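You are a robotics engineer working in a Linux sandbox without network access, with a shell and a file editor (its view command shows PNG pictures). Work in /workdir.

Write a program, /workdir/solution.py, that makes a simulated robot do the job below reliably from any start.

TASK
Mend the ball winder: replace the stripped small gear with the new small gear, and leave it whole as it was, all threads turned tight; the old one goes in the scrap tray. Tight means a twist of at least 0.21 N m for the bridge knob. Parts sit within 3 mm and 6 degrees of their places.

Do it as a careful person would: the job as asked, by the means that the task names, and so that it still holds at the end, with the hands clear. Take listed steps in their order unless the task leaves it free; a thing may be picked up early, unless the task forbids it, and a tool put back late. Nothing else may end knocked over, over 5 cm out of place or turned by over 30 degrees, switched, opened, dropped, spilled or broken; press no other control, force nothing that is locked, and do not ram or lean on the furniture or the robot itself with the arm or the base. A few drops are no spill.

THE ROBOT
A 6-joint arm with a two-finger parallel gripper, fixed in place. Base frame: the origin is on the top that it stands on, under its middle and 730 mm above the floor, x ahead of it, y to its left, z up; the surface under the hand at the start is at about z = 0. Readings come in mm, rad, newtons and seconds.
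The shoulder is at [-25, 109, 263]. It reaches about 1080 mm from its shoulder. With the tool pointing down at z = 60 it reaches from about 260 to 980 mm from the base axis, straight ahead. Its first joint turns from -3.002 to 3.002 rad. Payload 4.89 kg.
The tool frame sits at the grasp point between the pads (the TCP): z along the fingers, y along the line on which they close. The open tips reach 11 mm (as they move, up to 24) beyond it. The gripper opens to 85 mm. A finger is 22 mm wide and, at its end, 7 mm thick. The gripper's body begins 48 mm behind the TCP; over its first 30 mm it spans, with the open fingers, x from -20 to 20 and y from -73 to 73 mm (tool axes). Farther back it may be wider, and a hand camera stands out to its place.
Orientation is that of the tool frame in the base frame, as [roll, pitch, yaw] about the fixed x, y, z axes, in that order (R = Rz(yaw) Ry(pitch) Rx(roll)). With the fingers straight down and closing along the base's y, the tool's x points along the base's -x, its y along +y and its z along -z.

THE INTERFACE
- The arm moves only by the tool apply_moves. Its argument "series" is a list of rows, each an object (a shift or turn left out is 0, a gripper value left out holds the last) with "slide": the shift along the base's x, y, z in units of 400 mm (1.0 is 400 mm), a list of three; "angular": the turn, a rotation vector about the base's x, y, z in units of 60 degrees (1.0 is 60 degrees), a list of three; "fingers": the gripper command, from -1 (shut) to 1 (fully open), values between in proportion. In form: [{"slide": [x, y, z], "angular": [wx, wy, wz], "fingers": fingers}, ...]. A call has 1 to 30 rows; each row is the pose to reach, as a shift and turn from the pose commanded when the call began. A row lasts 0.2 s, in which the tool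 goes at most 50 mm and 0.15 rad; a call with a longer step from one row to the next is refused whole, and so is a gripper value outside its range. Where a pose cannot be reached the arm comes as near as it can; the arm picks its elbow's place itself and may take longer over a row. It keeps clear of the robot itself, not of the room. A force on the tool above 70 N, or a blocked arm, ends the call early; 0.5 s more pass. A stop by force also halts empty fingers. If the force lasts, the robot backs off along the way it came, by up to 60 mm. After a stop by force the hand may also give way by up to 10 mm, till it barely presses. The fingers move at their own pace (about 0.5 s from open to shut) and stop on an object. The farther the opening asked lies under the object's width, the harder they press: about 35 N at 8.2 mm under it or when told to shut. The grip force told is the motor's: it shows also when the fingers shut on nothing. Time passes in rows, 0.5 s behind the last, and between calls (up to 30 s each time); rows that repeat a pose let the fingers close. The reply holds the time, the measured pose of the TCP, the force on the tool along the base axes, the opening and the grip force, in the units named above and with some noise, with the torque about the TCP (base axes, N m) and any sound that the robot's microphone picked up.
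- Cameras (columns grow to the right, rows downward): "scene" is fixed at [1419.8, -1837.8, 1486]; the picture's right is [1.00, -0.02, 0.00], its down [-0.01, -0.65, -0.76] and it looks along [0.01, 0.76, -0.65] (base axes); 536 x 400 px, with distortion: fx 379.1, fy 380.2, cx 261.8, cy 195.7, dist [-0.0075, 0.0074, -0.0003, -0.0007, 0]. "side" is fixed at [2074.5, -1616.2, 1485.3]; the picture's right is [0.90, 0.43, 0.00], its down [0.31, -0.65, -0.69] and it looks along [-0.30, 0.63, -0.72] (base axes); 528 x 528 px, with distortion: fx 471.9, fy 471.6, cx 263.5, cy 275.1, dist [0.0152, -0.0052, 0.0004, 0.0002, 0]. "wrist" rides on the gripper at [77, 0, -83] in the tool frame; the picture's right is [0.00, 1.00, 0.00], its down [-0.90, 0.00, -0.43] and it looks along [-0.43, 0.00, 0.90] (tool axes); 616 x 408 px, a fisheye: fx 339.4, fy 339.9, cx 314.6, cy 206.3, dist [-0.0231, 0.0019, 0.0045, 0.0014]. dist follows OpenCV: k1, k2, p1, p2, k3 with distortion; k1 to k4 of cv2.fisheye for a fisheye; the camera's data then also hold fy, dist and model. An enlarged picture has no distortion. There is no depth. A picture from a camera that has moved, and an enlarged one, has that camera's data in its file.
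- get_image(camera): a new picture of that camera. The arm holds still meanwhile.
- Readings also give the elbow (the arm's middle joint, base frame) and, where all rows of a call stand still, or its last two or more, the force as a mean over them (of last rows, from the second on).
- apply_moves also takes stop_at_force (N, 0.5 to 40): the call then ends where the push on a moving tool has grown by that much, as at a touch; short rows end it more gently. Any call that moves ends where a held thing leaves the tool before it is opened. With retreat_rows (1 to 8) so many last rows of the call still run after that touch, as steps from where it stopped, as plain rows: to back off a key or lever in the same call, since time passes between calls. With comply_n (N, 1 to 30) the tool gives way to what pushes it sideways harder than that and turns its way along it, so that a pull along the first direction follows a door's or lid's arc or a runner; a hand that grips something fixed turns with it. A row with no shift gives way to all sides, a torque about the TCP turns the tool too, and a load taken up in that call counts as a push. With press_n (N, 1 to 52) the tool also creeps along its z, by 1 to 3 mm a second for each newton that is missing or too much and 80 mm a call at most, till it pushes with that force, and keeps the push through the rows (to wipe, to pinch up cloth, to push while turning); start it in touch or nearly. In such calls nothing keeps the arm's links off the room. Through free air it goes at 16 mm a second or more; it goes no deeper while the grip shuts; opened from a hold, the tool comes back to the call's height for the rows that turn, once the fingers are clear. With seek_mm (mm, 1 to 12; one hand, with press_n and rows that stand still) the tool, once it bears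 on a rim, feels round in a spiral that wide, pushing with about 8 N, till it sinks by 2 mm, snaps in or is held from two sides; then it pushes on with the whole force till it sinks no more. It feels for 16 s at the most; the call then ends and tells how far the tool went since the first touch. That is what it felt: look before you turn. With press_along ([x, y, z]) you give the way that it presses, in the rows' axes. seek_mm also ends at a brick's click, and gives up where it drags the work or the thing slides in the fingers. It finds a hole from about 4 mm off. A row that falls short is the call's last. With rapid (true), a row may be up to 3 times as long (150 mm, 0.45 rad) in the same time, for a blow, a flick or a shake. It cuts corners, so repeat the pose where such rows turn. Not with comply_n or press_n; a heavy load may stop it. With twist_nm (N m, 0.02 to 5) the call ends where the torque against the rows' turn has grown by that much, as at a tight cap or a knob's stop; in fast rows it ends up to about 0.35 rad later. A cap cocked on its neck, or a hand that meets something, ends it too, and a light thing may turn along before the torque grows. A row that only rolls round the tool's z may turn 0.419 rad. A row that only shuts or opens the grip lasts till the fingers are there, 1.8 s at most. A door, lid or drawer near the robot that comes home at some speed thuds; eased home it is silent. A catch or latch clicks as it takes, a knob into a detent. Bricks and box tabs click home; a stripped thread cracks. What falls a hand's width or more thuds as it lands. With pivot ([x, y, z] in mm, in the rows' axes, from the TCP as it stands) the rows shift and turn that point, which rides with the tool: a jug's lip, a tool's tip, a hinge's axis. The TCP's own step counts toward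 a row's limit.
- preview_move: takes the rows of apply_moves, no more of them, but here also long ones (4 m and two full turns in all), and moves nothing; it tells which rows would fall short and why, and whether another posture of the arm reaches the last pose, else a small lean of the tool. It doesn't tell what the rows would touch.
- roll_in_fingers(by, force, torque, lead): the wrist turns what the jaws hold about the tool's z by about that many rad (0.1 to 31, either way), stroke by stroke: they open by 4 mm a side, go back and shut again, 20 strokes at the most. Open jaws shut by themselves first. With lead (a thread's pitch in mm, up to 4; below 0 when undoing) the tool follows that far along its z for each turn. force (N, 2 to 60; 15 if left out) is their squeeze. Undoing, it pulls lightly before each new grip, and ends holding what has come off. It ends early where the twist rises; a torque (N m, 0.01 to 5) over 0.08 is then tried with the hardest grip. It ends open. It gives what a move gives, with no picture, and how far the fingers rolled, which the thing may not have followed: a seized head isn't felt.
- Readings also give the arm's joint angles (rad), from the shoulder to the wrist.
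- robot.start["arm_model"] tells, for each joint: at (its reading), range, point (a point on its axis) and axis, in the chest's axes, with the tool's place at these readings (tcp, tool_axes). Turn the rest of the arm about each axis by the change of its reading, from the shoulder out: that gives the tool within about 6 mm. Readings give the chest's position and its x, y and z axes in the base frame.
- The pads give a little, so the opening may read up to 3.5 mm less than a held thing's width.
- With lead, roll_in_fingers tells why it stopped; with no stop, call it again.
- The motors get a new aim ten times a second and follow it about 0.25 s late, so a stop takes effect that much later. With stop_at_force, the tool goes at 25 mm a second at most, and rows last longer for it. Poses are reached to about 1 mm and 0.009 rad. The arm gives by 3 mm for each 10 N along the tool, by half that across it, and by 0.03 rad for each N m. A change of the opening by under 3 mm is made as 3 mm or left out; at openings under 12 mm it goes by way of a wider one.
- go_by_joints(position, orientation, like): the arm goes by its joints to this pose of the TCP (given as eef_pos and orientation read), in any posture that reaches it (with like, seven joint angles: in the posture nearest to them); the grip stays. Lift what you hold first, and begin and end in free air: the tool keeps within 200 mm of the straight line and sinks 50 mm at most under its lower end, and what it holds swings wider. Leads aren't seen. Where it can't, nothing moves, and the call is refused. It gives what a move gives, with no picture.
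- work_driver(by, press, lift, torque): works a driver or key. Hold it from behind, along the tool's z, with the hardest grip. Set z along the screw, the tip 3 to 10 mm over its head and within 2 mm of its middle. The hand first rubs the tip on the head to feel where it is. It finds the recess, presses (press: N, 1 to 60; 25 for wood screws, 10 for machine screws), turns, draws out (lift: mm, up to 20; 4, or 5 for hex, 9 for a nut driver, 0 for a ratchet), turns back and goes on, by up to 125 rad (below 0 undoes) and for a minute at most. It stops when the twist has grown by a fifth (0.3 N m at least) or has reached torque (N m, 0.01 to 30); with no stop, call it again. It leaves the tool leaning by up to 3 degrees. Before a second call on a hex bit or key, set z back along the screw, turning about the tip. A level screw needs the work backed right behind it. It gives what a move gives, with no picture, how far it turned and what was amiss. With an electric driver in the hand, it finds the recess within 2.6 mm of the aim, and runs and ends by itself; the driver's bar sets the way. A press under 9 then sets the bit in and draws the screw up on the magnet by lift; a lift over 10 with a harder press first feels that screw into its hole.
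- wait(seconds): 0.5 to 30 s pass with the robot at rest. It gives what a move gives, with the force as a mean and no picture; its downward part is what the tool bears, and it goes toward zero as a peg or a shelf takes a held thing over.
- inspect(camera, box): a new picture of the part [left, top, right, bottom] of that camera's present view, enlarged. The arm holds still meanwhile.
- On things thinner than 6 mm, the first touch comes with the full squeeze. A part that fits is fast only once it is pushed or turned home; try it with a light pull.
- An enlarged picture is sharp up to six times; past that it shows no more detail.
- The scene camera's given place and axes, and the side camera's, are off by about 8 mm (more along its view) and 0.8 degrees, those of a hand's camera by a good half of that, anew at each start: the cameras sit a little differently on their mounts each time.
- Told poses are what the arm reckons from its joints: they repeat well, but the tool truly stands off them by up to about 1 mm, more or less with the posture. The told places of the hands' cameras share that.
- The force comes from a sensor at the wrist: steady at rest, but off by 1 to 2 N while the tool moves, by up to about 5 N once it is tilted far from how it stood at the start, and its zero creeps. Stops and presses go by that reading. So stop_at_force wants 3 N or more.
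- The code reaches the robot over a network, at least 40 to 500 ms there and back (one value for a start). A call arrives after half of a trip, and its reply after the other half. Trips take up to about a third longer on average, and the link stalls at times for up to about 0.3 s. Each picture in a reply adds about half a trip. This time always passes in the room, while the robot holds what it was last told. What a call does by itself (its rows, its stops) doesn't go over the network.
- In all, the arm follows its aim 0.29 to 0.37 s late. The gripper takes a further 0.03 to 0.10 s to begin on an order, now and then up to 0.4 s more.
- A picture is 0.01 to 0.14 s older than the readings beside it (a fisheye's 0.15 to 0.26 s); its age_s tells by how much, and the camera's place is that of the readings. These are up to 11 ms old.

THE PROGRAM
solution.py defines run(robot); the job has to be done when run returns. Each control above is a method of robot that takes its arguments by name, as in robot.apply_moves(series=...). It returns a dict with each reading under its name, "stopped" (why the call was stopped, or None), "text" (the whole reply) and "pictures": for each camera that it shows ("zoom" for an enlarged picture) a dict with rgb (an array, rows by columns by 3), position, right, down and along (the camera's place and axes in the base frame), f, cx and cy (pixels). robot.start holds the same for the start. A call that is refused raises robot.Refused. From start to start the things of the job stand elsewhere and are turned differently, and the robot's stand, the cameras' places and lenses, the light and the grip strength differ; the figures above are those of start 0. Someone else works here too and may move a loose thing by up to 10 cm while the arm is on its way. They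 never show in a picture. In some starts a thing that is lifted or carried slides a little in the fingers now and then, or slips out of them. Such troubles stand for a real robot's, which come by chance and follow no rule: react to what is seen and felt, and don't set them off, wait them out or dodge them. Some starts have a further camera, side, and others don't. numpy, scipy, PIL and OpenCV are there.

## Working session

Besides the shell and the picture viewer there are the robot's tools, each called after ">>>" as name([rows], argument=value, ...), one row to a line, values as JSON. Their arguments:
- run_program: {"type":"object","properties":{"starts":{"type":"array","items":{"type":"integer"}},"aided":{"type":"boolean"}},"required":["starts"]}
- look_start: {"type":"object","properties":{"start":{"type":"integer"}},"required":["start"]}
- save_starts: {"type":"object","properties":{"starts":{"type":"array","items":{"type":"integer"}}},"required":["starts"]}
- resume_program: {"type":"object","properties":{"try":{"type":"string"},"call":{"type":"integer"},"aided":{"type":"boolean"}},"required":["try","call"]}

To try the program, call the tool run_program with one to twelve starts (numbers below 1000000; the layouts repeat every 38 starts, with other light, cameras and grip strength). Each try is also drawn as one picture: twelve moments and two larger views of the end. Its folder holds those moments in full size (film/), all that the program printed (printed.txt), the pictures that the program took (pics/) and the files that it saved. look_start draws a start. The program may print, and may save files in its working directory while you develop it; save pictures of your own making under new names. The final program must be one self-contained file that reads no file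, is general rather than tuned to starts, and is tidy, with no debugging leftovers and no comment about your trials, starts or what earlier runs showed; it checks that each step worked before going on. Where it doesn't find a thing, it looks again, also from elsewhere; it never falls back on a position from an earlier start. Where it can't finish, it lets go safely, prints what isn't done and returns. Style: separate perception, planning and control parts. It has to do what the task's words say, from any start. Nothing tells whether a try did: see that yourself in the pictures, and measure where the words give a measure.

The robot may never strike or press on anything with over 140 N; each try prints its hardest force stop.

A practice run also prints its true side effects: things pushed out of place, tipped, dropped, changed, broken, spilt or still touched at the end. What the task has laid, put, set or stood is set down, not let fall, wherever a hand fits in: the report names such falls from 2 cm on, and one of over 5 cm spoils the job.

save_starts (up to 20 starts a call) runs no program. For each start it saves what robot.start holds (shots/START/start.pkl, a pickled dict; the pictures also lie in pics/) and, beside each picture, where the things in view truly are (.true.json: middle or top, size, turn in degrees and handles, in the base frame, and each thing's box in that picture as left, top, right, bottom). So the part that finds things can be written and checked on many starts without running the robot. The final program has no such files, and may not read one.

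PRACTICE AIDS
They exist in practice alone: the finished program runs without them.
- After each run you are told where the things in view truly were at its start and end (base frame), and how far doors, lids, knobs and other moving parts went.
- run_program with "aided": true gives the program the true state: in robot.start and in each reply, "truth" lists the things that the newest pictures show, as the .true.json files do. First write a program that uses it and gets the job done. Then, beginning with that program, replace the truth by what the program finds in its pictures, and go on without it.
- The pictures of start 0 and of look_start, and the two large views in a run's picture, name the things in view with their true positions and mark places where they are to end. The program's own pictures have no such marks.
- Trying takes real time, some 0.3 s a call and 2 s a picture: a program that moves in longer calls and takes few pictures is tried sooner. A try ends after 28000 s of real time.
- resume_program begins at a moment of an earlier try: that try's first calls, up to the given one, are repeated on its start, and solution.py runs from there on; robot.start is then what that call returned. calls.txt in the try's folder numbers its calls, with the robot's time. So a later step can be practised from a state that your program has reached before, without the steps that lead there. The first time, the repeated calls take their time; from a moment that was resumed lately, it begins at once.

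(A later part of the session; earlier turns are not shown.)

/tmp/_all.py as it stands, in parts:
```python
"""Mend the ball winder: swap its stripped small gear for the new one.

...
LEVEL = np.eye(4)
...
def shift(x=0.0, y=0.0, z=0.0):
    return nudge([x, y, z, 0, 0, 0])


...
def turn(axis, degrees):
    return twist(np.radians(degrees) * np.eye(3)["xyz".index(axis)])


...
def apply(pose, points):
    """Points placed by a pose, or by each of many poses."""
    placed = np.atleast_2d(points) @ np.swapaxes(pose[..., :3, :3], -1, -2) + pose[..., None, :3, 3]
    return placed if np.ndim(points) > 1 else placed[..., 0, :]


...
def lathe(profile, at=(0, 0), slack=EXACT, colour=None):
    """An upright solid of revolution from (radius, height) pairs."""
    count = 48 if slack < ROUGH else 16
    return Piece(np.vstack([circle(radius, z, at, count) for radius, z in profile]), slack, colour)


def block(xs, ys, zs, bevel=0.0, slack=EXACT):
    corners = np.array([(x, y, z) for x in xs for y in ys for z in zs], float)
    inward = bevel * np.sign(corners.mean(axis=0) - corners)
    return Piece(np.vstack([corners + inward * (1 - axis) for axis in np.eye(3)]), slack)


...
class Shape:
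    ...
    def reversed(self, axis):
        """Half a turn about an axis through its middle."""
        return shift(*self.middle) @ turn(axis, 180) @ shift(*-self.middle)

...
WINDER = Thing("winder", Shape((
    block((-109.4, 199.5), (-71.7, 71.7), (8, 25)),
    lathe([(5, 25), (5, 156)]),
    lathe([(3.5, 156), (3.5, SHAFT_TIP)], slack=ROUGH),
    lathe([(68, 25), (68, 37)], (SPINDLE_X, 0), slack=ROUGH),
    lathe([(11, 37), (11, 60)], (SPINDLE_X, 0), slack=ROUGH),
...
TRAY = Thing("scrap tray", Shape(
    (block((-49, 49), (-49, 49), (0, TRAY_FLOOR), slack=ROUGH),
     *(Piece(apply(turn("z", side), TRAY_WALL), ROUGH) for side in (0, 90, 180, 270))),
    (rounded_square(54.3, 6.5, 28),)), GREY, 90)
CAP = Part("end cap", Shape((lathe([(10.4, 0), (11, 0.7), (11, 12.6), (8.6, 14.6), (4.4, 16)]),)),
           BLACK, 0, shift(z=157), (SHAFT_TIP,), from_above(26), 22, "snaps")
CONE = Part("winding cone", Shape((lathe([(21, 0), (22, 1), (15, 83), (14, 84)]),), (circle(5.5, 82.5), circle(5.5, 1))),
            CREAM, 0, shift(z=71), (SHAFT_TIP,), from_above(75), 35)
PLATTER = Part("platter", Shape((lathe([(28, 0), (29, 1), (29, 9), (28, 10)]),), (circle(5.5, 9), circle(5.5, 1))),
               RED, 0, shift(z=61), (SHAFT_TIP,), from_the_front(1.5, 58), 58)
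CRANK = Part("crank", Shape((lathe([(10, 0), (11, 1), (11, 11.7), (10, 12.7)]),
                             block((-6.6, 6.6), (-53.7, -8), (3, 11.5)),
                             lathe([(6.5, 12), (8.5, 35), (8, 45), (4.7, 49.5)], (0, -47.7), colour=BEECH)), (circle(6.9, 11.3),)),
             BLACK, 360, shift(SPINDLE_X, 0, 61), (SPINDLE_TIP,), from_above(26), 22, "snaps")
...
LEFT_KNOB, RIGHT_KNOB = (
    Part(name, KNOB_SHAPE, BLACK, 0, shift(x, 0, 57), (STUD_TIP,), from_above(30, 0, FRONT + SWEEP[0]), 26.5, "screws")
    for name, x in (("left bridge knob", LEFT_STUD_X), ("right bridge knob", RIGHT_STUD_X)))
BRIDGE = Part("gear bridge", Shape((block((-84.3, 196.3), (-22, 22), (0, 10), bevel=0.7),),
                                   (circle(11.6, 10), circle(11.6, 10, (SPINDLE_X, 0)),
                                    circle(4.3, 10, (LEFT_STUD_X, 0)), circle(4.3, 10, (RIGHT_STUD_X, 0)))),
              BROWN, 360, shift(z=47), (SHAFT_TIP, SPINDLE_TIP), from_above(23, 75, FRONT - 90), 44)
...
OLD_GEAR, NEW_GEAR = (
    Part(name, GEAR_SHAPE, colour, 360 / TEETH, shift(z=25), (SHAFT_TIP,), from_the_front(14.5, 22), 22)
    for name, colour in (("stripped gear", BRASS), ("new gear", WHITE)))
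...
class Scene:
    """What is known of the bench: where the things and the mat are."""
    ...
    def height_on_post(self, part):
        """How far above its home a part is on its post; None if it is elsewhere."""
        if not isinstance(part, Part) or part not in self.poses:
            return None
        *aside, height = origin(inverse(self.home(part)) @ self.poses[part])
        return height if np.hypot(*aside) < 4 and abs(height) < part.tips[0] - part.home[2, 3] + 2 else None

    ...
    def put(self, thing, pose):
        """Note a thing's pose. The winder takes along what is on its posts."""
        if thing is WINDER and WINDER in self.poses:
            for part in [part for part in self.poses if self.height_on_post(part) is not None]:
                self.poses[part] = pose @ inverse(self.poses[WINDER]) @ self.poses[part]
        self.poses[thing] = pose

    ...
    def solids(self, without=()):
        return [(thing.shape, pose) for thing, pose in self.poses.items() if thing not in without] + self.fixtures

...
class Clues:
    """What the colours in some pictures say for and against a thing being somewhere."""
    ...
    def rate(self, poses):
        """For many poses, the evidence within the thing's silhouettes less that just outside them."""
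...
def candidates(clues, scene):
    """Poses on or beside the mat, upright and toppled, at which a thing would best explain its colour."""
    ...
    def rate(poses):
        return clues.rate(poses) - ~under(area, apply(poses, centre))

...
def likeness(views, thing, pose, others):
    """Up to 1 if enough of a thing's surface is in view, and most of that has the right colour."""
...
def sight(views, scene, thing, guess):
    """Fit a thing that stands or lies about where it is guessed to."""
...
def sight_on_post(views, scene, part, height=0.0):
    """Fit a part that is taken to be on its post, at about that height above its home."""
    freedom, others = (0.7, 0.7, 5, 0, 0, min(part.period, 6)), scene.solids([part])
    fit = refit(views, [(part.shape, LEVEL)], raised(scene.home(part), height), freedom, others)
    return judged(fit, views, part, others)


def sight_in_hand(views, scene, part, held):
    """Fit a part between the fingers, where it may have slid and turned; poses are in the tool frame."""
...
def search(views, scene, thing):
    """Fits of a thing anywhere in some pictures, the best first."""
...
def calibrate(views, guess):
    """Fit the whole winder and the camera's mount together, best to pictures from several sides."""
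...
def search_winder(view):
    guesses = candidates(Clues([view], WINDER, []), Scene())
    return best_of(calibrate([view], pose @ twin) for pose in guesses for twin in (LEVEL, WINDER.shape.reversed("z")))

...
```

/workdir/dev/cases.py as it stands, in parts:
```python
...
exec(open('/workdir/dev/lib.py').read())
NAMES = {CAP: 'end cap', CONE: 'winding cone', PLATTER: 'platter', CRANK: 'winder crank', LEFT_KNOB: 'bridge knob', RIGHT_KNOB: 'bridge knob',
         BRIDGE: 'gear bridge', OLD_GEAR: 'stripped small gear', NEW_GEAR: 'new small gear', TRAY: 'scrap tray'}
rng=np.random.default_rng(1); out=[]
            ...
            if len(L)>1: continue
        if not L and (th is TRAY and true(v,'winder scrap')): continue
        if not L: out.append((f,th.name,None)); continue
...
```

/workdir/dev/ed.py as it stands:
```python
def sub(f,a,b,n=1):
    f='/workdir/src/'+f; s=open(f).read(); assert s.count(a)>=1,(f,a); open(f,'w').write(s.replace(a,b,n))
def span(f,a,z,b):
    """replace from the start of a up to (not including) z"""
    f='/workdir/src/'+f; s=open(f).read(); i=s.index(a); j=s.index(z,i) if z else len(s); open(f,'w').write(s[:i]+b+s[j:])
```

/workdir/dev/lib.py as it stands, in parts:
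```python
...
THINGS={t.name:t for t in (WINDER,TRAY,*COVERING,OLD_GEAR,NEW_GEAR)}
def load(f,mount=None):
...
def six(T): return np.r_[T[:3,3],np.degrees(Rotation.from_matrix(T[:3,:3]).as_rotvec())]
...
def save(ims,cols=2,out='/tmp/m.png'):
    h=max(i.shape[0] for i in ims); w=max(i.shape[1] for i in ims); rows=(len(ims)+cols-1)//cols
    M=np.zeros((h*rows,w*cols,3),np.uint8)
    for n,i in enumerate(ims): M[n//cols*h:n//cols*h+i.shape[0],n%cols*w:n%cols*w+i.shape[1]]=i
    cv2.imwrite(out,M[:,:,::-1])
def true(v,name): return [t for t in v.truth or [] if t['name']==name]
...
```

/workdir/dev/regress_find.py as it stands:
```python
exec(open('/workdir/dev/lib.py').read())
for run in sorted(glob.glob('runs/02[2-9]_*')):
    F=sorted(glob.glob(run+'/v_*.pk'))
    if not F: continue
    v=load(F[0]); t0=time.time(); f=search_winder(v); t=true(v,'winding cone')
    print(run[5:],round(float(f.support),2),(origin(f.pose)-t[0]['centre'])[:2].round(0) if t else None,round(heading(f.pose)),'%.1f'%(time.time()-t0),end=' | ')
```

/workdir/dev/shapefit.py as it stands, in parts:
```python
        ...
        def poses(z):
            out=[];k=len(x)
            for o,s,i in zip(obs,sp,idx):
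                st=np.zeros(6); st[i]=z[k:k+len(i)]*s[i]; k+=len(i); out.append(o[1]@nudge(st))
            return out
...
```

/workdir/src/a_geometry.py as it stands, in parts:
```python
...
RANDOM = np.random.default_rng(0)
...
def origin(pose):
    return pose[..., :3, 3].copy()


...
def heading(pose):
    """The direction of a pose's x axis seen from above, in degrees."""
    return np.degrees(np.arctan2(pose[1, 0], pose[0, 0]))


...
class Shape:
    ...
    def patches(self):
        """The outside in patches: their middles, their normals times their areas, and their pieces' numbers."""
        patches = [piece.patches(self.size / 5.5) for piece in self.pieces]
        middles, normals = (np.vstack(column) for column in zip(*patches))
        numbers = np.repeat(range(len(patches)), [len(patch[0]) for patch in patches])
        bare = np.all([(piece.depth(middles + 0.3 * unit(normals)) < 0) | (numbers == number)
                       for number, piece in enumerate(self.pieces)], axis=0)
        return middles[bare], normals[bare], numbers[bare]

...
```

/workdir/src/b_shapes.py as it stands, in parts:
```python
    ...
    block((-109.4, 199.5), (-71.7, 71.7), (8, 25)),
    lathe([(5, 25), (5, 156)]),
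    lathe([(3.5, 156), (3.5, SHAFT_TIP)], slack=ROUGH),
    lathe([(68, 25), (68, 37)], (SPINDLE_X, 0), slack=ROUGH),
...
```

View /tmp/m.png

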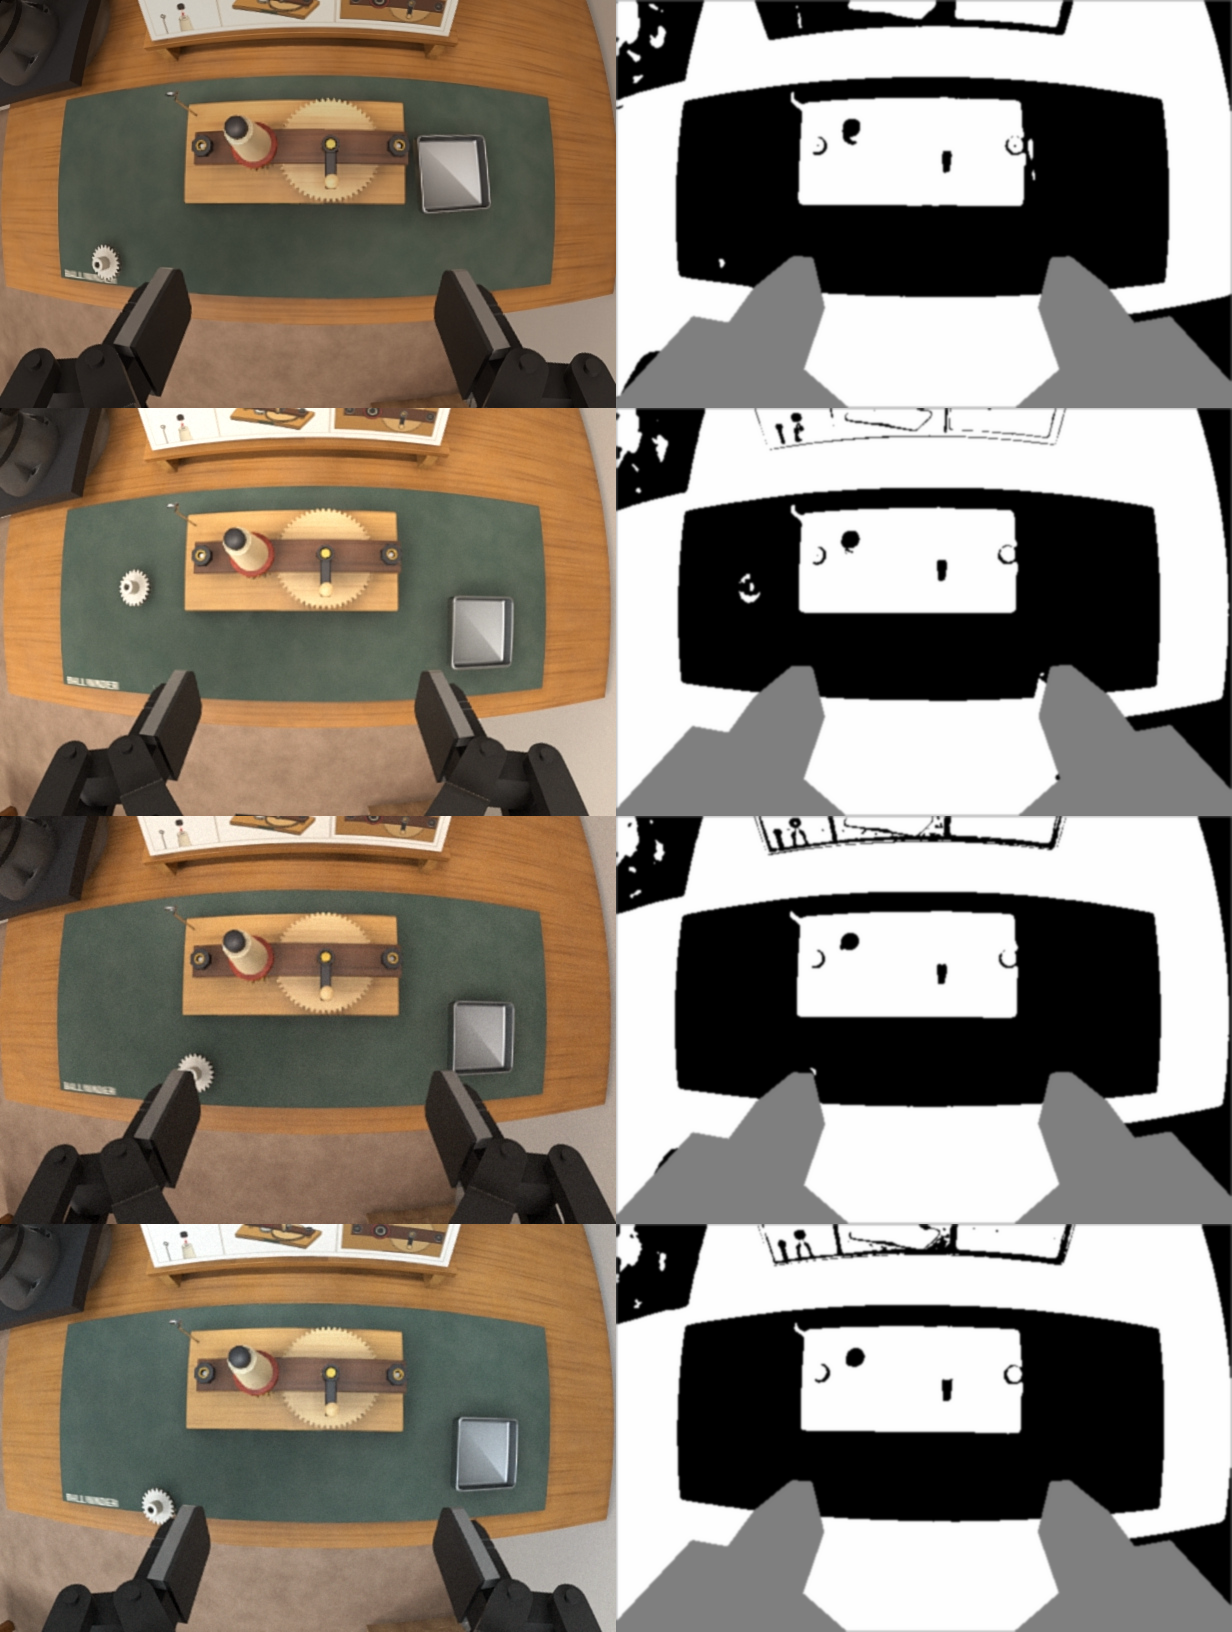

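```bash
cd /workdir; python3 - <<'E'
exec(open('dev/ed.py').read())
sub('b_shapes.py',"    lathe([(5, 25), (5, 156)]),\n","    block((-100, 190), (-62, 62), (0, 8), slack=ROUGH),\n    lathe([(5, 25), (5, 156)]),\n")
E
python3 dev/regress_find.py
```

```text
022_start0 0.78 [-4. -2.] 90 1.9 | 022_start2 0.83 [-2.  3.] 90 1.3 | 022_start21 0.35 [ -1. 132.] -91 1.3 | 023_start1 0.9 [-2. -1.] 90 1.4 | 023_start21 0.86 [-2.  5.] 89 1.5 | 023_start3 0.87 [-0. -4.] 90 1.4 | 023_start4 0.89 [-1.  5.] 90 1.5 | 023_start5 0.91 [-2.  2.] 90 1.5 | 023_start6 0.87 [-2.  0.] 90 1.6 | 023_start7 0.89 [-3. -0.] 90 1.5 | 023_start8 0.87 [-5. -1.] 90 1.4 | 024_start0 0.87 [-4. -1.] 90 1.5 | 024_start1 0.91 [-2.  1.] 90 1.5 | 024_start10 0.9 [2. 0.] 90 1.5 | 024_start11 0.84 [ 4. -5.] 90 1.4 | 024_start12 0.49 [ 6. 13.] 91 1.5 | 024_start13 0.88 [-0. -2.] 90 1.6 | 024_start14 0.88 [-1.  3.] 90 1.5 | 024_start15 0.88 [-2.  0.] 90 1.5 | 024_start16 0.89 [-1.  2.] 90 1.4 | 024_start17 0.89 [-3. -1.] 90 1.6 | 024_start2 0.89 [ 0. -1.] 90 1.5 | 024_start9 0.88 [2. 5.] 89 1.5 | 025_start3 0.87 [-1. -3.] 90 1.5 | 025_start4 0.88 [0. 4.] 90 1.5 | 025_start6 0.89 [-1.  1.] 90 1.5 | 025_start9 0.88 [3. 4.] 89 1.5 | 
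```

```bash
cd /workdir; cat > /tmp/w.py <<'E'
exec(open('/workdir/dev/lib.py').read())
ims=[]
for run in ('022_start21','024_start12'):
  for rep in range(3):
    v=load(sorted(glob.glob('runs/'+run+'/v_*.pk'))[0]); t=true(v,'winding cone')[0]; b=true(v,'ball winder base')[0]
    cl=Clues([v],WINDER,[])
    g=candidates(cl,Scene())
    T=shift(*t['centre'][:2],9)@turn('z',90)
    print(run,t['centre'],b['yaw'],'true rate',cl.rate(T[None]), calibrate([v],T).support, six(calibrate([v],T).mount))
    for p in g: print('  ',six(p),cl.rate(p[None]),[round(calibrate([v],p@tw).support,2) for tw in (LEVEL,WINDER.shape.reversed('z'))])
  ims.append(np.uint8(v.rgb)); ims.append(np.uint8(np.dstack([np.clip(cl.charts[0][...,0]*127+127,0,255)]*3)))
save(ims)
E
python3 /tmp/w.py
```

```text
022_start21 [265.0, 430.0, 122.0] 90.0 true rate [0.59] 0.846293 [-0.95  0.12 -1.96 -0.2   0.35 -0.09]
   [261.26 527.23   9.     0.     0.   -89.14] [0.61] [np.float32(0.46), np.float32(0.85)]
   [276.3  428.75   9.     0.     0.    94.57] [0.53] [np.float32(0.44), np.float32(0.26)]
   [549.41 470.27   9.     0.     0.    89.29] [0.36] [np.float32(0.16), np.float32(0.17)]
022_start21 [265.0, 430.0, 122.0] 90.0 true rate [0.59] 0.846293 [-0.95  0.12 -1.96 -0.2   0.35 -0.09]
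   [261.41 527.2    9.     0.     0.   -89.66] [0.63] [np.float32(0.46), np.float32(0.85)]
   [275.2  405.69   9.     0.     0.    94.42] [0.5] [np.float32(0.23), np.float32(0.34)]
   [547.9  440.37   9.     0.     0.    91.07] [0.46] [np.float32(0.15), np.float32(0.16)]
022_start21 [265.0, 430.0, 122.0] 90.0 true rate [0.59] 0.846293 [-0.95  0.12 -1.96 -0.2   0.35 -0.09]
   [261.63 528.09   9.     0.     0.   -89.25] [0.65] [np.float32(0.44), np.float32(0.85)]
   [265.6  424.72   9.     0.     0.    86.87] [0.57] [np.float32(0.85), np.float32(0.44)]
   [ 729.46  499.27    9.     -0.     -0.   -105.19] [0.53] [np.float32(0.03), np.float32(0.03)]
024_start12 [265.0, 430.0, 122.0] 90.0 true rate [0.45] 0.8987498 [ 0.01 -0.86  7.63  0.55 -0.15  0.04]
   [267.63 525.51   9.     0.     0.   -88.81] [0.72] [np.float32(0.5), np.float32(0.9)]
   [274.44 395.16   9.     0.     0.    92.24] [0.51] [np.float32(0.38), np.float32(0.38)]
   [272.96 477.1    9.     0.     0.    91.69] [0.58] [np.float32(0.4), np.float32(0.4)]
024_start12 [265.0, 430.0, 122.0] 90.0 true rate [0.45] 0.8987498 [ 0.01 -0.86  7.63  0.55 -0.15  0.04]
   [272.9  433.43   9.     0.     0.    92.47] [0.62] [np.float32(0.9), np.float32(0.5)]
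   [269.16 558.4    9.     0.     0.   -88.09] [0.58] [np.float32(0.45), np.float32(0.39)]
   [557.81 566.4    9.     0.     0.   -89.91] [0.3] [np.float32(0.15), np.float32(0.15)]
024_start12 [265.0, 430.0, 122.0] 90.0 true rate [0.45] 0.8987498 [ 0.01 -0.86  7.63  0.55 -0.15  0.04]
   [266.57 526.01   9.     0.     0.   -89.6 ] [0.72] [np.float32(0.51), np.float32(0.9)]
   [556.39 565.83   9.    -0.    -0.   -90.62] [0.34] [np.float32(0.13), np.float32(0.14)]
   [274.12 396.4    9.     0.     0.    92.58] [0.61] [np.float32(0.39), np.float32(0.36)]
```

View /tmp/m.png

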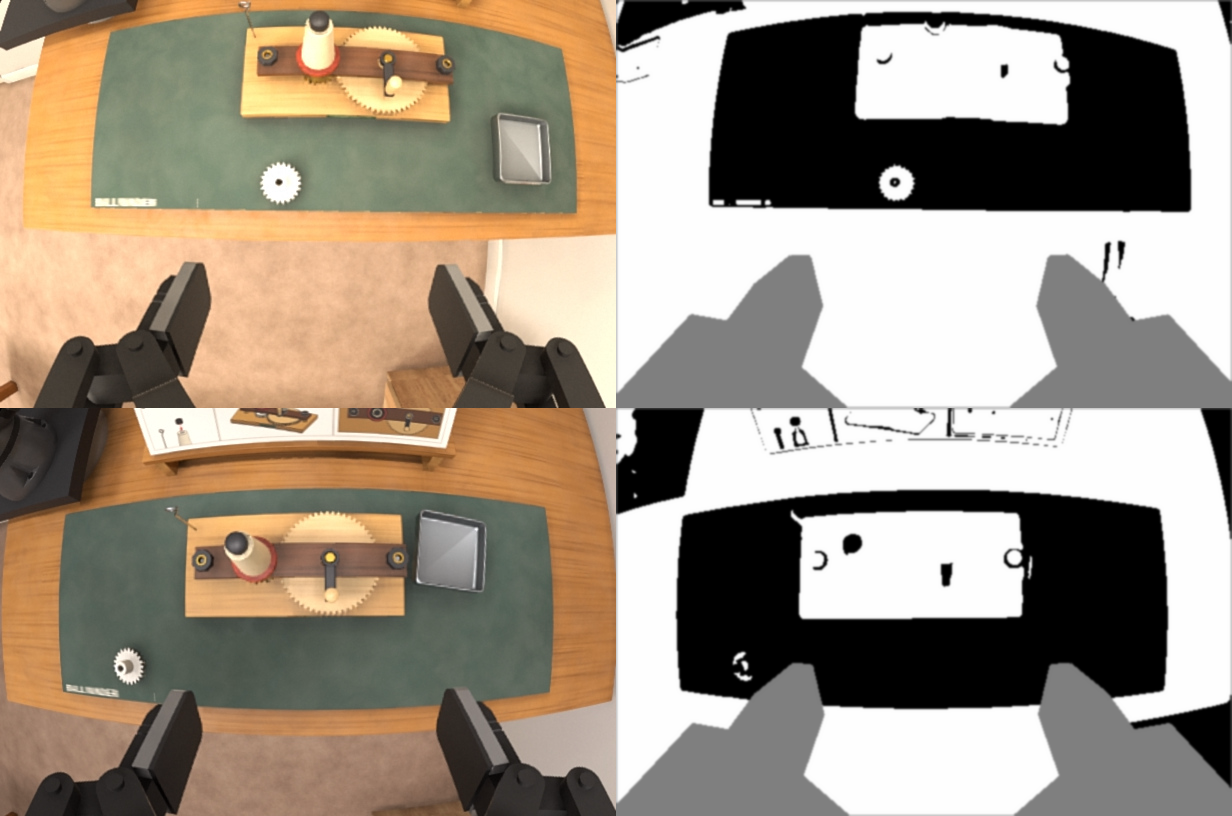

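```bash
cd /workdir; python3 - <<'E'
exec(open('dev/ed.py').read())
sub('b_shapes.py',"    block((-100, 190), (-62, 62), (0, 8), slack=ROUGH),\n","    *(lathe([(6, 0), (6, 8)], (x, y), ROUGH) for x in (-95, 185) for y in (-57, 57)),\n")
E
python3 dev/regress_find.py; sed -i 's/v=load(F\[0\]); t0/RANDOM.random(77); v=load(F[0]); t0/' dev/regress_find.py; echo; python3 dev/regress_find.py
```

```text
022_start0 0.78 [-4. -2.] 90 2.3 | 022_start2 0.81 [ 0. -1.] 90 1.7 | 022_start21 0.85 [-1.  5.] 89 1.6 | 023_start1 0.89 [-1.  0.] 90 1.6 | 023_start21 0.86 [-2.  3.] 89 1.7 | 023_start3 0.86 [ 0. -6.] 90 1.7 | 023_start4 0.89 [0. 3.] 90 1.6 | 023_start5 0.91 [-3.  2.] 90 1.7 | 023_start6 0.87 [-2.  2.] 90 1.6 | 023_start7 0.89 [-4. -2.] 90 1.7 | 023_start8 0.87 [-5. -2.] 90 1.7 | 024_start0 0.87 [-3. -3.] 90 1.6 | 024_start1 0.91 [-2. -2.] 90 1.7 | 024_start10 0.9 [ 3. -1.] 90 1.7 | 024_start11 0.85 [ 3. -0.] 90 1.5 | 024_start12 0.9 [ 5. -0.] 91 1.6 | 024_start13 0.88 [-0. -3.] 90 1.7 | 024_start14 0.88 [-2.  0.] 90 1.6 | 024_start15 0.88 [-0. -1.] 91 1.7 | 024_start16 0.89 [-1.  0.] 90 1.6 | 024_start17 0.89 [-4. -2.] 90 1.6 | 024_start2 0.89 [-0.  0.] 90 1.5 | 024_start9 0.88 [3. 3.] 89 1.5 | 025_start3 0.86 [-0. -5.] 90 1.5 | 025_start4 0.44 [ -2. 128.] -90 1.6 | 025_start6 0.88 [-2. -2.] 90 1.6 | 025_start9 0.88 [3. 3.] 89 1.5 | 
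022_start0 0.79 [-1. -1.] 90 2.3 | 022_start2 0.13 [ 281. -162.] 90 1.6 | 022_start21 0.85 [1. 3.] 90 1.6 | 023_start1 0.89 [-1. -2.] 90 1.7 | 023_start21 0.56 [ -3. 116.] -91 1.5 | 023_start3 0.57 [ -2. 109.] -90 1.6 | 023_start4 0.52 [-2. 17.] 90 1.6 | 023_start5 0.91 [-4.  2.] 90 1.6 | 023_start6 0.87 [-2.  1.] 90 1.6 | 023_start7 0.88 [-4. -2.] 90 1.6 | 023_start8 0.57 [ -6. 111.] -90 1.7 | 024_start0 0.87 [-3. -2.] 90 1.6 | 024_start1 0.91 [-2. -2.] 90 1.6 | 024_start10 0.9 [2. 1.] 90 1.7 | 024_start11 0.5 [  4. -12.] 90 1.4 | 024_start12 0.9 [ 5. -1.] 91 1.6 | 024_start13 0.4 [ -1. 135.] -90 1.7 | 024_start14 0.88 [-2. -1.] 90 1.7 | 024_start15 0.88 [-1. -1.] 91 1.6 | 024_start16 0.88 [0. 0.] 90 1.7 | 024_start17 0.89 [-4.  0.] 90 1.8 | 024_start2 0.89 [-0. -3.] 90 1.6 | 024_start9 0.88 [3. 3.] 89 1.7 | 025_start3 0.86 [ 0. -5.] 90 1.5 | 025_start4 0.89 [-0.  3.] 90 1.7 | 025_start6 0.89 [-1.  1.] 90 1.4 | 025_start9 0.87 [3. 3.] 89 1.6 | 
```

```bash
cd /workdir; cat > dev/regress_find.py <<'E'
exec(open('/workdir/dev/lib.py').read())
RANDOM.random(int(sys.argv[1]) if sys.argv[1:] else 0)
bad=0;n=0;t0=time.time()
for run in sorted(glob.glob('runs/02[2-9]_*')):
    F=sorted(glob.glob(run+'/v_*.pk'))
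    if not F: continue
    v=load(F[0]); f=search_winder(v); t=true(v,'winding cone'); n+=1
    if f.support<.75: bad+=1; print(run[5:],round(float(f.support),2),(origin(f.pose)-t[0]['centre'])[:2].round(0) if t else None,round(heading(f.pose)),end=' | ')
print('bad',bad,'of',n,'%.1f s each'%((time.time()-t0)/n))
E
sed -i 's|piece.patches(self.size / 5.5)|piece.patches(min(self.size / 5.5, 14))|' src/a_geometry.py
(python3 dev/regress_find.py 1; python3 dev/regress_find.py 5) & (python3 dev/regress_find.py 77; python3 dev/regress_find.py 9); wait
```

```text
bad 0 of 27 3.9 s each
bad 0 of 27 4.0 s each
024_start1 0.6 [ -3. 113.] -90 | bad 1 of 27 3.8 s each
bad 0 of 27 3.8 s each
```

```bash
cd /workdir; grep -v '    \. ' runs/024_start13/log.txt | sed -n 1,60p | cut -c1-190; ls runs/024_start13 | head -20; du -sh runs; df -h /workdir | tail -1
```

```text
[2 2s]   calibrate 1 0.15 [-1.3 -0.6  0.4  0.1 -0.2  0.1] at [546.4 512.4  92.5] err [281.4  87.4  -0.5] yaw 89.9/90.0 lean 0.0/0
[2 2s]   calibrate 1 0.15 [-0.3 -0.6  0.7  0.1 -0.   0. ] at [546.4 508.4  92.5] err [281.4  83.4  -0.5] yaw -90.1/90.0 lean 0.0/0
[2 2s]   calibrate 1 0.51 [ 0.1  1.9 -2.4  0.7  0.  -0. ] at [265.1 426.9  92.5] err [ 0.1  1.9 -0.5] yaw -89.9/90.0 lean 0.0/0
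[2 2s]   calibrate 1 0.90 [ 0.7  1.7 -1.8  0.7 -0.3 -0.1] at [265.5 424.8  92.5] err [ 0.5 -0.2 -0.5] yaw 90.1/90.0 lean 0.0/0
[2 2s]   calibrate 1 0.05 [-1.1 -1.2  1.2  0.3 -0.2  0.3] at [550.7 533.5  92.5] err [285.7 108.5  -0.5] yaw 86.3/90.0 lean 0.0/0
[2 2s]   calibrate 1 0.03 [ 1.  -0.3  0.7  0.1  0.2 -0.1] at [549.3 481.6  92.5] err [284.3  56.6  -0.5] yaw -76.0/90.0 lean 0.0/0
[14 25s]   calibrate 6 0.84 [-0.3  0.5 -3.   0.4 -0.1  0.1] at [266.  424.8  92.9] err [ 1.  -0.2 -0.1] yaw 90.0/90.0 lean 0.0/0
[14 25s]   sight v_0014 new gear 0.79 moved [ 0.3 -0.3  0. ] at [411.9 219.1  27. ] err [ 0.9 -0.9  0. ] yaw 83.2/99.0 lean 0.0/0
[14 25s]   sight v_0014 new gear 0.02 moved [-0. -0. -0.] at [545.3 679.5  18. ] err [134.3 459.5  -9. ] yaw 90.0/99.0 lean 0.0/0
[14 25s]   SEARCH v_0014 new gear 0.79 at [411.9 219.1  27. ] err [ 0.9 -0.9  0. ] yaw 83.2/99.0 lean 0.0/0
[14 25s]   sight v_0014 scrap tray 0.41 moved [-8.9 -0.  -0. ] at [568.1 655.5   4. ] err [198.1 -64.5  -9. ] yaw 90.1/90.0 lean 0.0/None
[14 25s]   sight v_0014 scrap tray 0.00 moved [ 0.  0. -0.] at [  93.6 -317.7    4. ] err [ -276.4 -1037.7    -9. ] yaw 90.0/90.0 lean 0.0/None
[14 25s]   sight v_0014 scrap tray 0.21 moved [-0.1 -0.   0. ] at [ 121.2 -309.8    4. ] err [ -248.8 -1029.8    -9. ] yaw 97.5/90.0 lean 0.0/None
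[14 25s]   sight v_0014 scrap tray 0.15 moved [-0.2 -0.  -0. ] at [580.8 647.6   4. ] err [210.8 -72.4  -9. ] yaw 112.5/90.0 lean 0.0/None
[14 25s]   sight v_0014 scrap tray 0.04 moved [-0. -0.  0.] at [  85.7 -317.8    4. ] err [ -284.3 -1037.8    -9. ] yaw 112.5/90.0 lean 0.0/None
[14 25s]   sight v_0014 scrap tray 0.17 moved [0. 0. 0.] at [579.1 663.5   4. ] err [209.1 -56.5  -9. ] yaw 67.5/90.0 lean 0.0/None
[14 25s]   SEARCH v_0014 scrap tray 0.41 at [568.1 655.5   4. ] err [198.1 -64.5  -9. ] yaw 90.1/90.0 lean 0.0/None
[14 25s]   sight v_0014 scrap tray 0.80 moved [-0.7 -0.9 -0.1] at [369.8 718.6  12.9] err [-0.2 -1.4 -0.1] yaw 90.2/90.0 lean 0.0/None
[14 25s]   sight v_0014 scrap tray 0.28 moved [ 0.8 -1.1 -0. ] at [371.3 718.5  13. ] err [ 1.3 -1.5 -0. ] yaw 104.5/90.0 lean 0.0/None
[14 25s]   sight v_0014 scrap tray 0.28 moved [ 0.8 -1.2  0. ] at [369.4 718.3  13. ] err [-0.6 -1.7  0. ] yaw 74.2/90.0 lean 0.0/None
[14 25s]   sight v_0014 scrap tray 0.14 moved [0.2 0.1 0. ] at [370.7 721.6  13. ] err [0.7 1.6 0. ] yaw 45.0/90.0 lean 0.0/None
[14 25s]   SEARCH v_0014 scrap tray 0.80 at [369.8 718.6  12.9] err [-0.2 -1.4 -0.1] yaw 90.2/90.0 lean 0.0/None
[14 25s] TAKE end cap 
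[16 31s]   sight v_0016 winder 0.83 moved [0.  0.1 0.4] at [266.  424.9  93.3] err [ 1.  -0.1  0.3] yaw 90.0/90.0 lean 0.0/0
[16 31s]   onpost v_0016 end cap 0.96 [-0.1 -0.4  0.2  0.   0.   0. ] at [266.4 379.8 174.9] err [ 1.4 -0.2  0.9] yaw 90.0/90.0 lean 0.0/0
[20 36s]   sight v_0020 end cap 0.83 moved [0.  0.4 0.4] at [266.4 380.1 175.3] err [1.4 0.1 1.3] yaw 90.0/90.0 lean 0.0/0
[26 44s]   inhand v_0026 end cap 0.97 slid [ 0.1  0.  -0.2 -0.  -0.2  0. ] at [265.5 380.  200.3] err [ 0.5 -0.   1.3] yaw 90.0/90.0 lean 0.2/0
[26 44s] PARK end cap
[26 44s]   spot end cap [224. 644.   9.   0.   0.  90.]
[29 49s]   inhand v_0029 end cap 0.99 slid [-0.3 -0.1  0.   0.  -0.2  0. ] at [224.1 644.2  34.8] err [1.1 0.2 1.8] yaw 90.0/90.0 lean 0.4/0
[35 58s]   sight v_0035 end cap 0.94 moved [ 0.7 -0.5  0.1] at [224.7 643.5  17.1] err [1.7 0.5 0.1] yaw 90.0/90.0 lean 0.0/0
[35 58s] TAKE winding cone 
[37 61s]   sight v_0037 winder 0.84 moved [-0.1 -0.3  0.3] at [265.8 424.5  93.6] err [ 0.8 -0.5  0.6] yaw 90.0/90.0 lean 0.0/0
[37 61s]   onpost v_0037 winding cone 0.89 [-0.  -0.1  0.3  0.   0.   0. ] at [265.9 379.5 123.3] err [ 0.9 -0.5  1.3] yaw 90.0/90.0 lean 0.0/0
[41 67s]   sight v_0041 winding cone 0.96 moved [ 0.2  0.4 -0.3] at [266.1 379.9 123. ] err [ 1.1 -0.1  1. ] yaw 90.0/90.0 lean 0.0/0
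[46 76s]   inhand v_0046 winding cone 0.90 slid [-0.  -0.4  0.2  0.1 -0.3  0. ] at [266.2 379.8 233.7] err [ 1.2 -0.2  0.7] yaw 90.0/90.0 lean 0.4/0
[46 76s] PARK winding cone
[46 76s]   spot winding cone [248. 716.   9.   0.   0.  90.]
[49 80s]   inhand v_0049 winding cone 0.89 slid [ 0.2  0.  -0.  -0.  -0.  -0. ] at [248.2 715.6  68.7] err [1.2 0.6 0.7] yaw 90.0/90.0 lean 0.2/0
[55 89s]   sight v_0055 winding cone 1.00 moved [ 0.3 -0.9  0.4] at [248.3 715.1  51.4] err [1.3 0.1 0.4] yaw 90.0/90.0 lean 0.0/0
[55 89s] TAKE platter 
[57 92s]   sight v_0057 winder 0.81 moved [ 0.4  0.3 -0.6] at [266.2 424.8  93. ] err [ 1.2 -0.2 -0. ] yaw 90.0/90.0 lean 0.0/0
[57 92s]   onpost v_0057 platter 0.93 [-0.7  0.  -0.1  0.   0.  -0. ] at [266.2 379.2  75.4] err [1.2 0.2 0.4] yaw 90.0/90.0 lean 0.0/0
[61 98s]   sight v_0061 platter 0.95 moved [ 0.1  0.1 -0.1] at [266.3 379.3  75.3] err [1.3 0.3 0.3] yaw 90.0/90.0 lean 0.0/0
[66 108s]   inhand v_0066 platter 0.96 slid [ 0.1 -0.3  0.3  0.  -0.1  0. ] at [265.9 379.4 196.5] err [0.9 0.4 0.5] yaw 90.1/90.0 lean 0.1/0
[66 108s] PARK platter
[66 108s]   spot platter [260. 188.   9.   0.   0.  90.]
[69 112s]   inhand v_0069 platter 0.96 slid [ 0.  -0.  -0.3  0.  -0.1 -0. ] at [260.1 187.9  32. ] err [ 1.1 -0.1  0. ] yaw 90.2/90.0 lean 0.4/1
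[75 121s]   sight v_0075 platter 0.92 moved [-0.  -0.3 -0.2] at [260.  187.7  13.8] err [ 1.  -0.3 -0.2] yaw 89.8/90.0 lean 0.0/0
[75 121s] TAKE crank 
[77 124s]   sight v_0077 winder 0.84 moved [-0.2 -0.   0.1] at [266.1 424.8  93.1] err [ 1.1 -0.2  0.1] yaw 90.0/90.0 lean 0.0/0
[77 124s]   onpost v_0077 crank 0.60 [-0.  -0.2  0.2  0.   0.  -0.1] at [288.8 474.8  95.3] err [ 0.8 -0.2  0.3] yaw 89.8/90.0 lean 0.0/0
[81 129s]   sight v_0081 crank 0.73 moved [-0.   0.2 -0. ] at [288.9 474.9  95.2] err [ 0.9 -0.1  0.2] yaw 89.9/90.0 lean 0.2/0
[87 138s]   inhand v_0087 crank 0.66 slid [ 0.3  0.3  0.1 -0.  -0.2 -0.1] at [287.8 474.6 120.7] err [0.8 0.6 0.7] yaw 89.9/90.0 lean 0.1/0
[87 138s] PARK crank
[87 138s]   spot crank [213.7 812.    9.    0.    0.   90. ]
[90 142s]   inhand v_0090 crank 0.66 slid [-0.  -0.5  0.2 -0.   0.2 -0.1] at [236.7 811.3  51.1] err [0.7 0.3 0.1] yaw 90.0/90.0 lean 0.2/0
[96 151s]   sight v_0096 crank 0.74 moved [ 0.4 -0.3  0.1] at [236.2 812.1  33.9] err [0.2 0.1 0.9] yaw 90.9/90.0 lean 0.9/3
[96 151s] TAKE right bridge knob 
[98 154s]   sight v_0098 winder 0.90 moved [0.  0.3 0.1] at [266.1 425.1  93.2] err [1.1 0.1 0.2] yaw 90.0/90.0 lean 0.0/0
calls.txt
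film
film.png
log.txt
printed.txt
solution.py
v_0002.pk
v_0004.pk
v_0006.pk
v_0008.pk
v_0010.pk
v_0012.pk
v_0014.pk
v_0016.pk
v_0019.pk
v_0020.pk
v_0025.pk
v_0026.pk
v_0028.pk
v_0029.pk
870M	runs
/dev/vda        252G  2.5G   79G   4% /
```

```bash
cd /workdir; cat > dev/regress_fit.py <<'E'
exec(open('/workdir/dev/lib.py').read())
import re
NAMES = {CAP: 'end cap', CONE: 'winding cone', PLATTER: 'platter', CRANK: 'winder crank', LEFT_KNOB: 'bridge knob', RIGHT_KNOB: 'bridge knob',
         BRIDGE: 'gear bridge', OLD_GEAR: 'stripped small gear', NEW_GEAR: 'new small gear', TRAY: 'winder scrap', WINDER: 'ball winder base'}
CENTRES = {CAP: (0, 0, 8), CONE: (0, 0, 42), PLATTER: (0, 0, 5), CRANK: (0, -22.5, 24.5), LEFT_KNOB: (0, 0, 9), RIGHT_KNOB: (0, 0, 9), BRIDGE: (56, 0, 5),
           OLD_GEAR: (0, 0, 18), NEW_GEAR: (0, 0, 18), TRAY: (0, 0, 4), WINDER: (45, 0, 83.5)}
def err(v,thing,pose):
    c=apply(pose,CENTRES[thing]); L=true(v,NAMES[thing])
    return min([c-(t.get('centre') or t['top']) for t in L],key=np.linalg.norm) if L else np.full(3,np.nan)
R=[]
runs=sorted(glob.glob('runs/02[34]_*'))[int(sys.argv[1])::2]
for run in runs:
    F=sorted(glob.glob(run+'/v_*.pk')); started=False; prev=None
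    for line in open(run+'/log.txt'):
        if 'TAKE' in line: started=True
        if 'TROUBLE' in line: stop=True
        m=re.search(r'  (sight|onpost|inhand) (v_\d+) ([a-z ]+) (\d\.\d\d) ',line)
        if not m or not started: continue
        kind,name,tn,old=m.groups(); thing=THINGS[tn]
        if prev==(kind,name,tn): continue
        prev=(kind,name,tn)
        f=run+'/'+name+'.pk'; v=load(f); views=[v]
        if not v.fisheye: views.append(load(F[F.index(f)-1]))
        sc=v.scene
        try:
            if kind=='sight':
                if thing is WINDER and v.part: sc.put(v.part,v.tool@v.held)
                fit=sight(views,sc,thing,sc.poses[thing]); pose=fit.pose; oth=sc.solids([thing])
            elif kind=='onpost': fit=sight_on_post(views,sc,thing,sc.height_on_post(thing) or 0); pose=fit.pose; oth=sc.solids([thing])
            else: fit=sight_in_hand(views,sc,thing,v.held); pose=v.tool@fit.pose; oth=()
        except KeyError: continue
        lk=1 if thing is WINDER else likeness(views,thing,pose,oth)
        R.append((run[5:],name,kind,tn,len(views),float(old),float(fit.support),float(lk),err(v,thing,pose)))
pickle.dump(R,open(f'/tmp/R{sys.argv[1]}.pk','wb'))
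E
cat > dev/regress_sum.py <<'E'
import pickle,numpy as np
np.set_printoptions(precision=2,suppress=True,linewidth=200)
R=pickle.load(open('/tmp/R0.pk','rb'))+pickle.load(open('/tmp/R1.pk','rb'))
for key in sorted({(r[3],r[2],r[4]) for r in R}):
    L=[r for r in R if (r[3],r[2],r[4])==key and r[5]>0.5]
    if not L: continue
    o,n,l=(np.array([r[k] for r in L]) for k in (5,6,7)); e=np.array([r[8] for r in L])
    print(key,len(L),'old',np.percentile(o,[0,50]),'new',np.percentile(n,[0,5,50]),'lk',np.percentile(l,[0,5]),'err',np.nanmax(np.abs(e),axis=0))
print()
for r in R:
    if r[6]<0.55 or r[5]<0.5: print(*r[:5],'%.2f %.2f lk %.2f'%r[5:8],r[8])
E
export OMP_NUM_THREADS=1 OPENBLAS_NUM_THREADS=1; time (python3 dev/regress_fit.py 0 & python3 dev/regress_fit.py 1; wait); python3 dev/regress_sum.py
```

```text
('crank', 'inhand', 2) 65 old [0.6  0.68] new [0.74 0.76 0.81] lk [1. 1.] err [1.96 1.07 1.98]
('crank', 'onpost', 1) 34 old [0.57 0.65] new [0.71 0.73 0.78] lk [1. 1.] err [1.56 0.87 1.2 ]
('crank', 'sight', 1) 32 old [0.65 0.71] new [0.74 0.74 0.83] lk [1. 1.] err [2.29 1.08 0.93]
('crank', 'sight', 2) 34 old [0.59 0.69] new [0.65 0.67 0.81] lk [1. 1.] err [2.17 0.83 1.41]
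('end cap', 'inhand', 2) 68 old [0.94 0.98] new [0.93 0.95 0.97] lk [1. 1.] err [1.7  1.01 1.58]
('end cap', 'onpost', 1) 34 old [0.93 0.98] new [0.93 0.94 0.98] lk [1. 1.] err [1.29 0.65 0.62]
('end cap', 'sight', 1) 34 old [0.75 0.92] new [0.77 0.82 0.92] lk [1. 1.] err [1.47 0.87 0.25]
('end cap', 'sight', 2) 34 old [0.6  0.79] new [0.6  0.65 0.79] lk [1. 1.] err [1.16 1.15 1.08]
('gear bridge', 'inhand', 2) 79 old [0.88 0.96] new [0.88 0.91 0.95] lk [1. 1.] err [1.46 1.09 1.6 ]
('gear bridge', 'onpost', 1) 32 old [0.87 0.91] new [0.85 0.85 0.9 ] lk [1. 1.] err [1.05 1.28 1.6 ]
('gear bridge', 'sight', 1) 34 old [0.6 1. ] new [0.61 0.97 1.  ] lk [1. 1.] err [ 1.26 71.43  0.86]
('gear bridge', 'sight', 2) 34 old [0.51 0.93] new [0.51 0.74 0.93] lk [0.97 1.  ] err [ 1.16 71.57  1.16]
('left bridge knob', 'inhand', 2) 66 old [0.66 0.83] new [0.78 0.87 0.9 ] lk [1. 1.] err [1.39 1.38 1.5 ]
('left bridge knob', 'onpost', 1) 32 old [0.62 0.86] new [0.7  0.78 0.89] lk [1. 1.] err [2.11 1.38 3.84]
('left bridge knob', 'sight', 1) 34 old [0.82 0.9 ] new [0.84 0.87 0.93] lk [1. 1.] err [1.31 0.73 0.19]
('left bridge knob', 'sight', 2) 33 old [0.76 0.8 ] new [0.8  0.85 0.87] lk [1. 1.] err [1.42 1.12 1.38]
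('new gear', 'inhand', 2) 32 old [0.75 0.8 ] new [0.76 0.76 0.8 ] lk [1. 1.] err [1.55 0.99 1.31]
('new gear', 'onpost', 1) 16 old [0.86 0.9 ] new [0.8  0.84 0.87] lk [1. 1.] err [1.43 0.67 1.31]
('new gear', 'sight', 1) 16 old [0.81 0.89] new [0.77 0.8  0.85] lk [1. 1.] err [1.28 1.07 0.35]
('new gear', 'sight', 2) 16 old [0.79 0.81] new [0.78 0.79 0.8 ] lk [1. 1.] err [1.65 1.41 1.01]
('platter', 'inhand', 2) 68 old [0.94 0.97] new [0.94 0.94 0.97] lk [1. 1.] err [1.69 1.32 1.08]
('platter', 'onpost', 1) 34 old [0.85 0.93] new [0.86 0.89 0.92] lk [1. 1.] err [1.21 0.87 0.72]
('platter', 'sight', 1) 34 old [0.88 0.95] new [0.86 0.88 0.95] lk [1. 1.] err [1.38 0.84 0.43]
('platter', 'sight', 2) 34 old [0.93 0.97] new [0.93 0.95 0.96] lk [1. 1.] err [1.74 1.28 0.77]
('right bridge knob', 'inhand', 2) 64 old [0.75 0.83] new [0.83 0.86 0.89] lk [1. 1.] err [1.86 1.13 1.93]
('right bridge knob', 'onpost', 1) 32 old [0.72 0.81] new [0.82 0.83 0.87] lk [1. 1.] err [1.26 1.05 1.58]
('right bridge knob', 'sight', 1) 34 old [0.82 0.89] new [0.   0.84 0.91] lk [0. 1.] err [75.13 49.11  0.28]
('right bridge knob', 'sight', 2) 32 old [0.73 0.79] new [0.8  0.83 0.86] lk [1. 1.] err [1.66 0.9  1.34]
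('scrap tray', 'sight', 1) 18 old [0.56 0.69] new [0.58 0.59 0.66] lk [1. 1.] err [ 3.36 14.11  0.48]
('stripped gear', 'inhand', 2) 39 old [0.55 0.76] new [0.48 0.68 0.73] lk [1. 1.] err [1.65 1.05 1.23]
('stripped gear', 'onpost', 1) 17 old [0.71 0.76] new [0.68 0.69 0.72] lk [1. 1.] err [1.48 0.82 0.73]
('stripped gear', 'sight', 1) 22 old [0.67 0.79] new [0.72 0.73 0.76] lk [1. 1.] err [0.88 0.66 0.53]
('stripped gear', 'sight', 2) 20 old [0.73 0.78] new [0.67 0.69 0.73] lk [0.9  0.99] err [1.75 1.13 0.91]
('winder', 'sight', 1) 265 old [0.73 0.85] new [0.76 0.82 0.86] lk [1. 1.] err [1.62 1.15 1.06]
('winder', 'sight', 2) 137 old [0.74 0.88] new [0.72 0.75 0.85] lk [1. 1.] err [1.91 1.37 1.12]
('winding cone', 'inhand', 2) 69 old [0.58 0.91] new [0.86 0.87 0.91] lk [1. 1.] err [1.48 1.03 1.72]
('winding cone', 'onpost', 1) 34 old [0.83 0.89] new [0.83 0.84 0.89] lk [1. 1.] err [1.24 0.86 1.33]
('winding cone', 'sight', 1) 34 old [0.99 1.  ] new [0.99 0.99 1.  ] lk [1. 1.] err [1.36 0.67 0.75]
('winding cone', 'sight', 2) 34 old [0.91 0.95] new [0.91 0.93 0.96] lk [1. 1.] err [1.13 0.82 1.34]

023_start3 v_0411 sight right bridge knob 2 0.05 0.00 lk 0.00 [78.05 44.33  0.1 ]
023_start3 v_0414 sight right bridge knob 1 0.00 0.00 lk 0.00 [75.13 49.11  0.1 ]
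023_start3 v_0414 onpost right bridge knob 1 0.00 0.00 lk 0.00 [  81.   -202.48   57.67]
023_start3 v_0414 sight right bridge knob 1 0.97 0.00 lk 0.00 [75.13 49.11  0.1 ]
023_start7 v_0227 inhand left bridge knob 2 0.34 0.84 lk 1.00 [-0.57 -0.87  0.67]
024_start0 v_0087 inhand crank 2 0.32 0.65 lk 1.00 [0.12 2.01 0.11]
024_start12 v_0274 inhand stripped gear 2 0.49 0.45 lk 1.00 [ 0.72  0.29 -0.83]
024_start12 v_0278 inhand stripped gear 2 0.55 0.48 lk 1.00 [ 0.73  0.23 -0.04]
024_start12 v_0335 sight gear bridge 2 0.53 0.51 lk 0.97 [ 0.24 68.57 -0.27]
024_start12 v_0342 sight gear bridge 2 0.51 0.51 lk 1.00 [ 0.38 71.57 -0.35]
024_start12 v_0347 inhand gear bridge 2 0.43 0.42 lk 0.97 [ 0.68 71.64 -0.23]
024_start12 v_0351 inhand gear bridge 2 0.43 0.42 lk 0.97 [ 0.97 72.01 -0.78]
024_start12 v_0355 inhand gear bridge 2 0.43 0.42 lk 0.97 [ 0.92 72.07 -0.33]
024_start12 v_0359 inhand gear bridge 2 0.45 0.45 lk 0.98 [ 0.33 73.09 -0.14]
024_start12 v_0363 inhand gear bridge 2 0.45 0.43 lk 0.96 [ 0.68 71.84 -0.73]
024_start12 v_0367 inhand gear bridge 2 0.45 0.44 lk 0.97 [ 0.48 71.98 -0.02]
real	1m38.170s
user	2m49.965s
sys	0m1.299s
```

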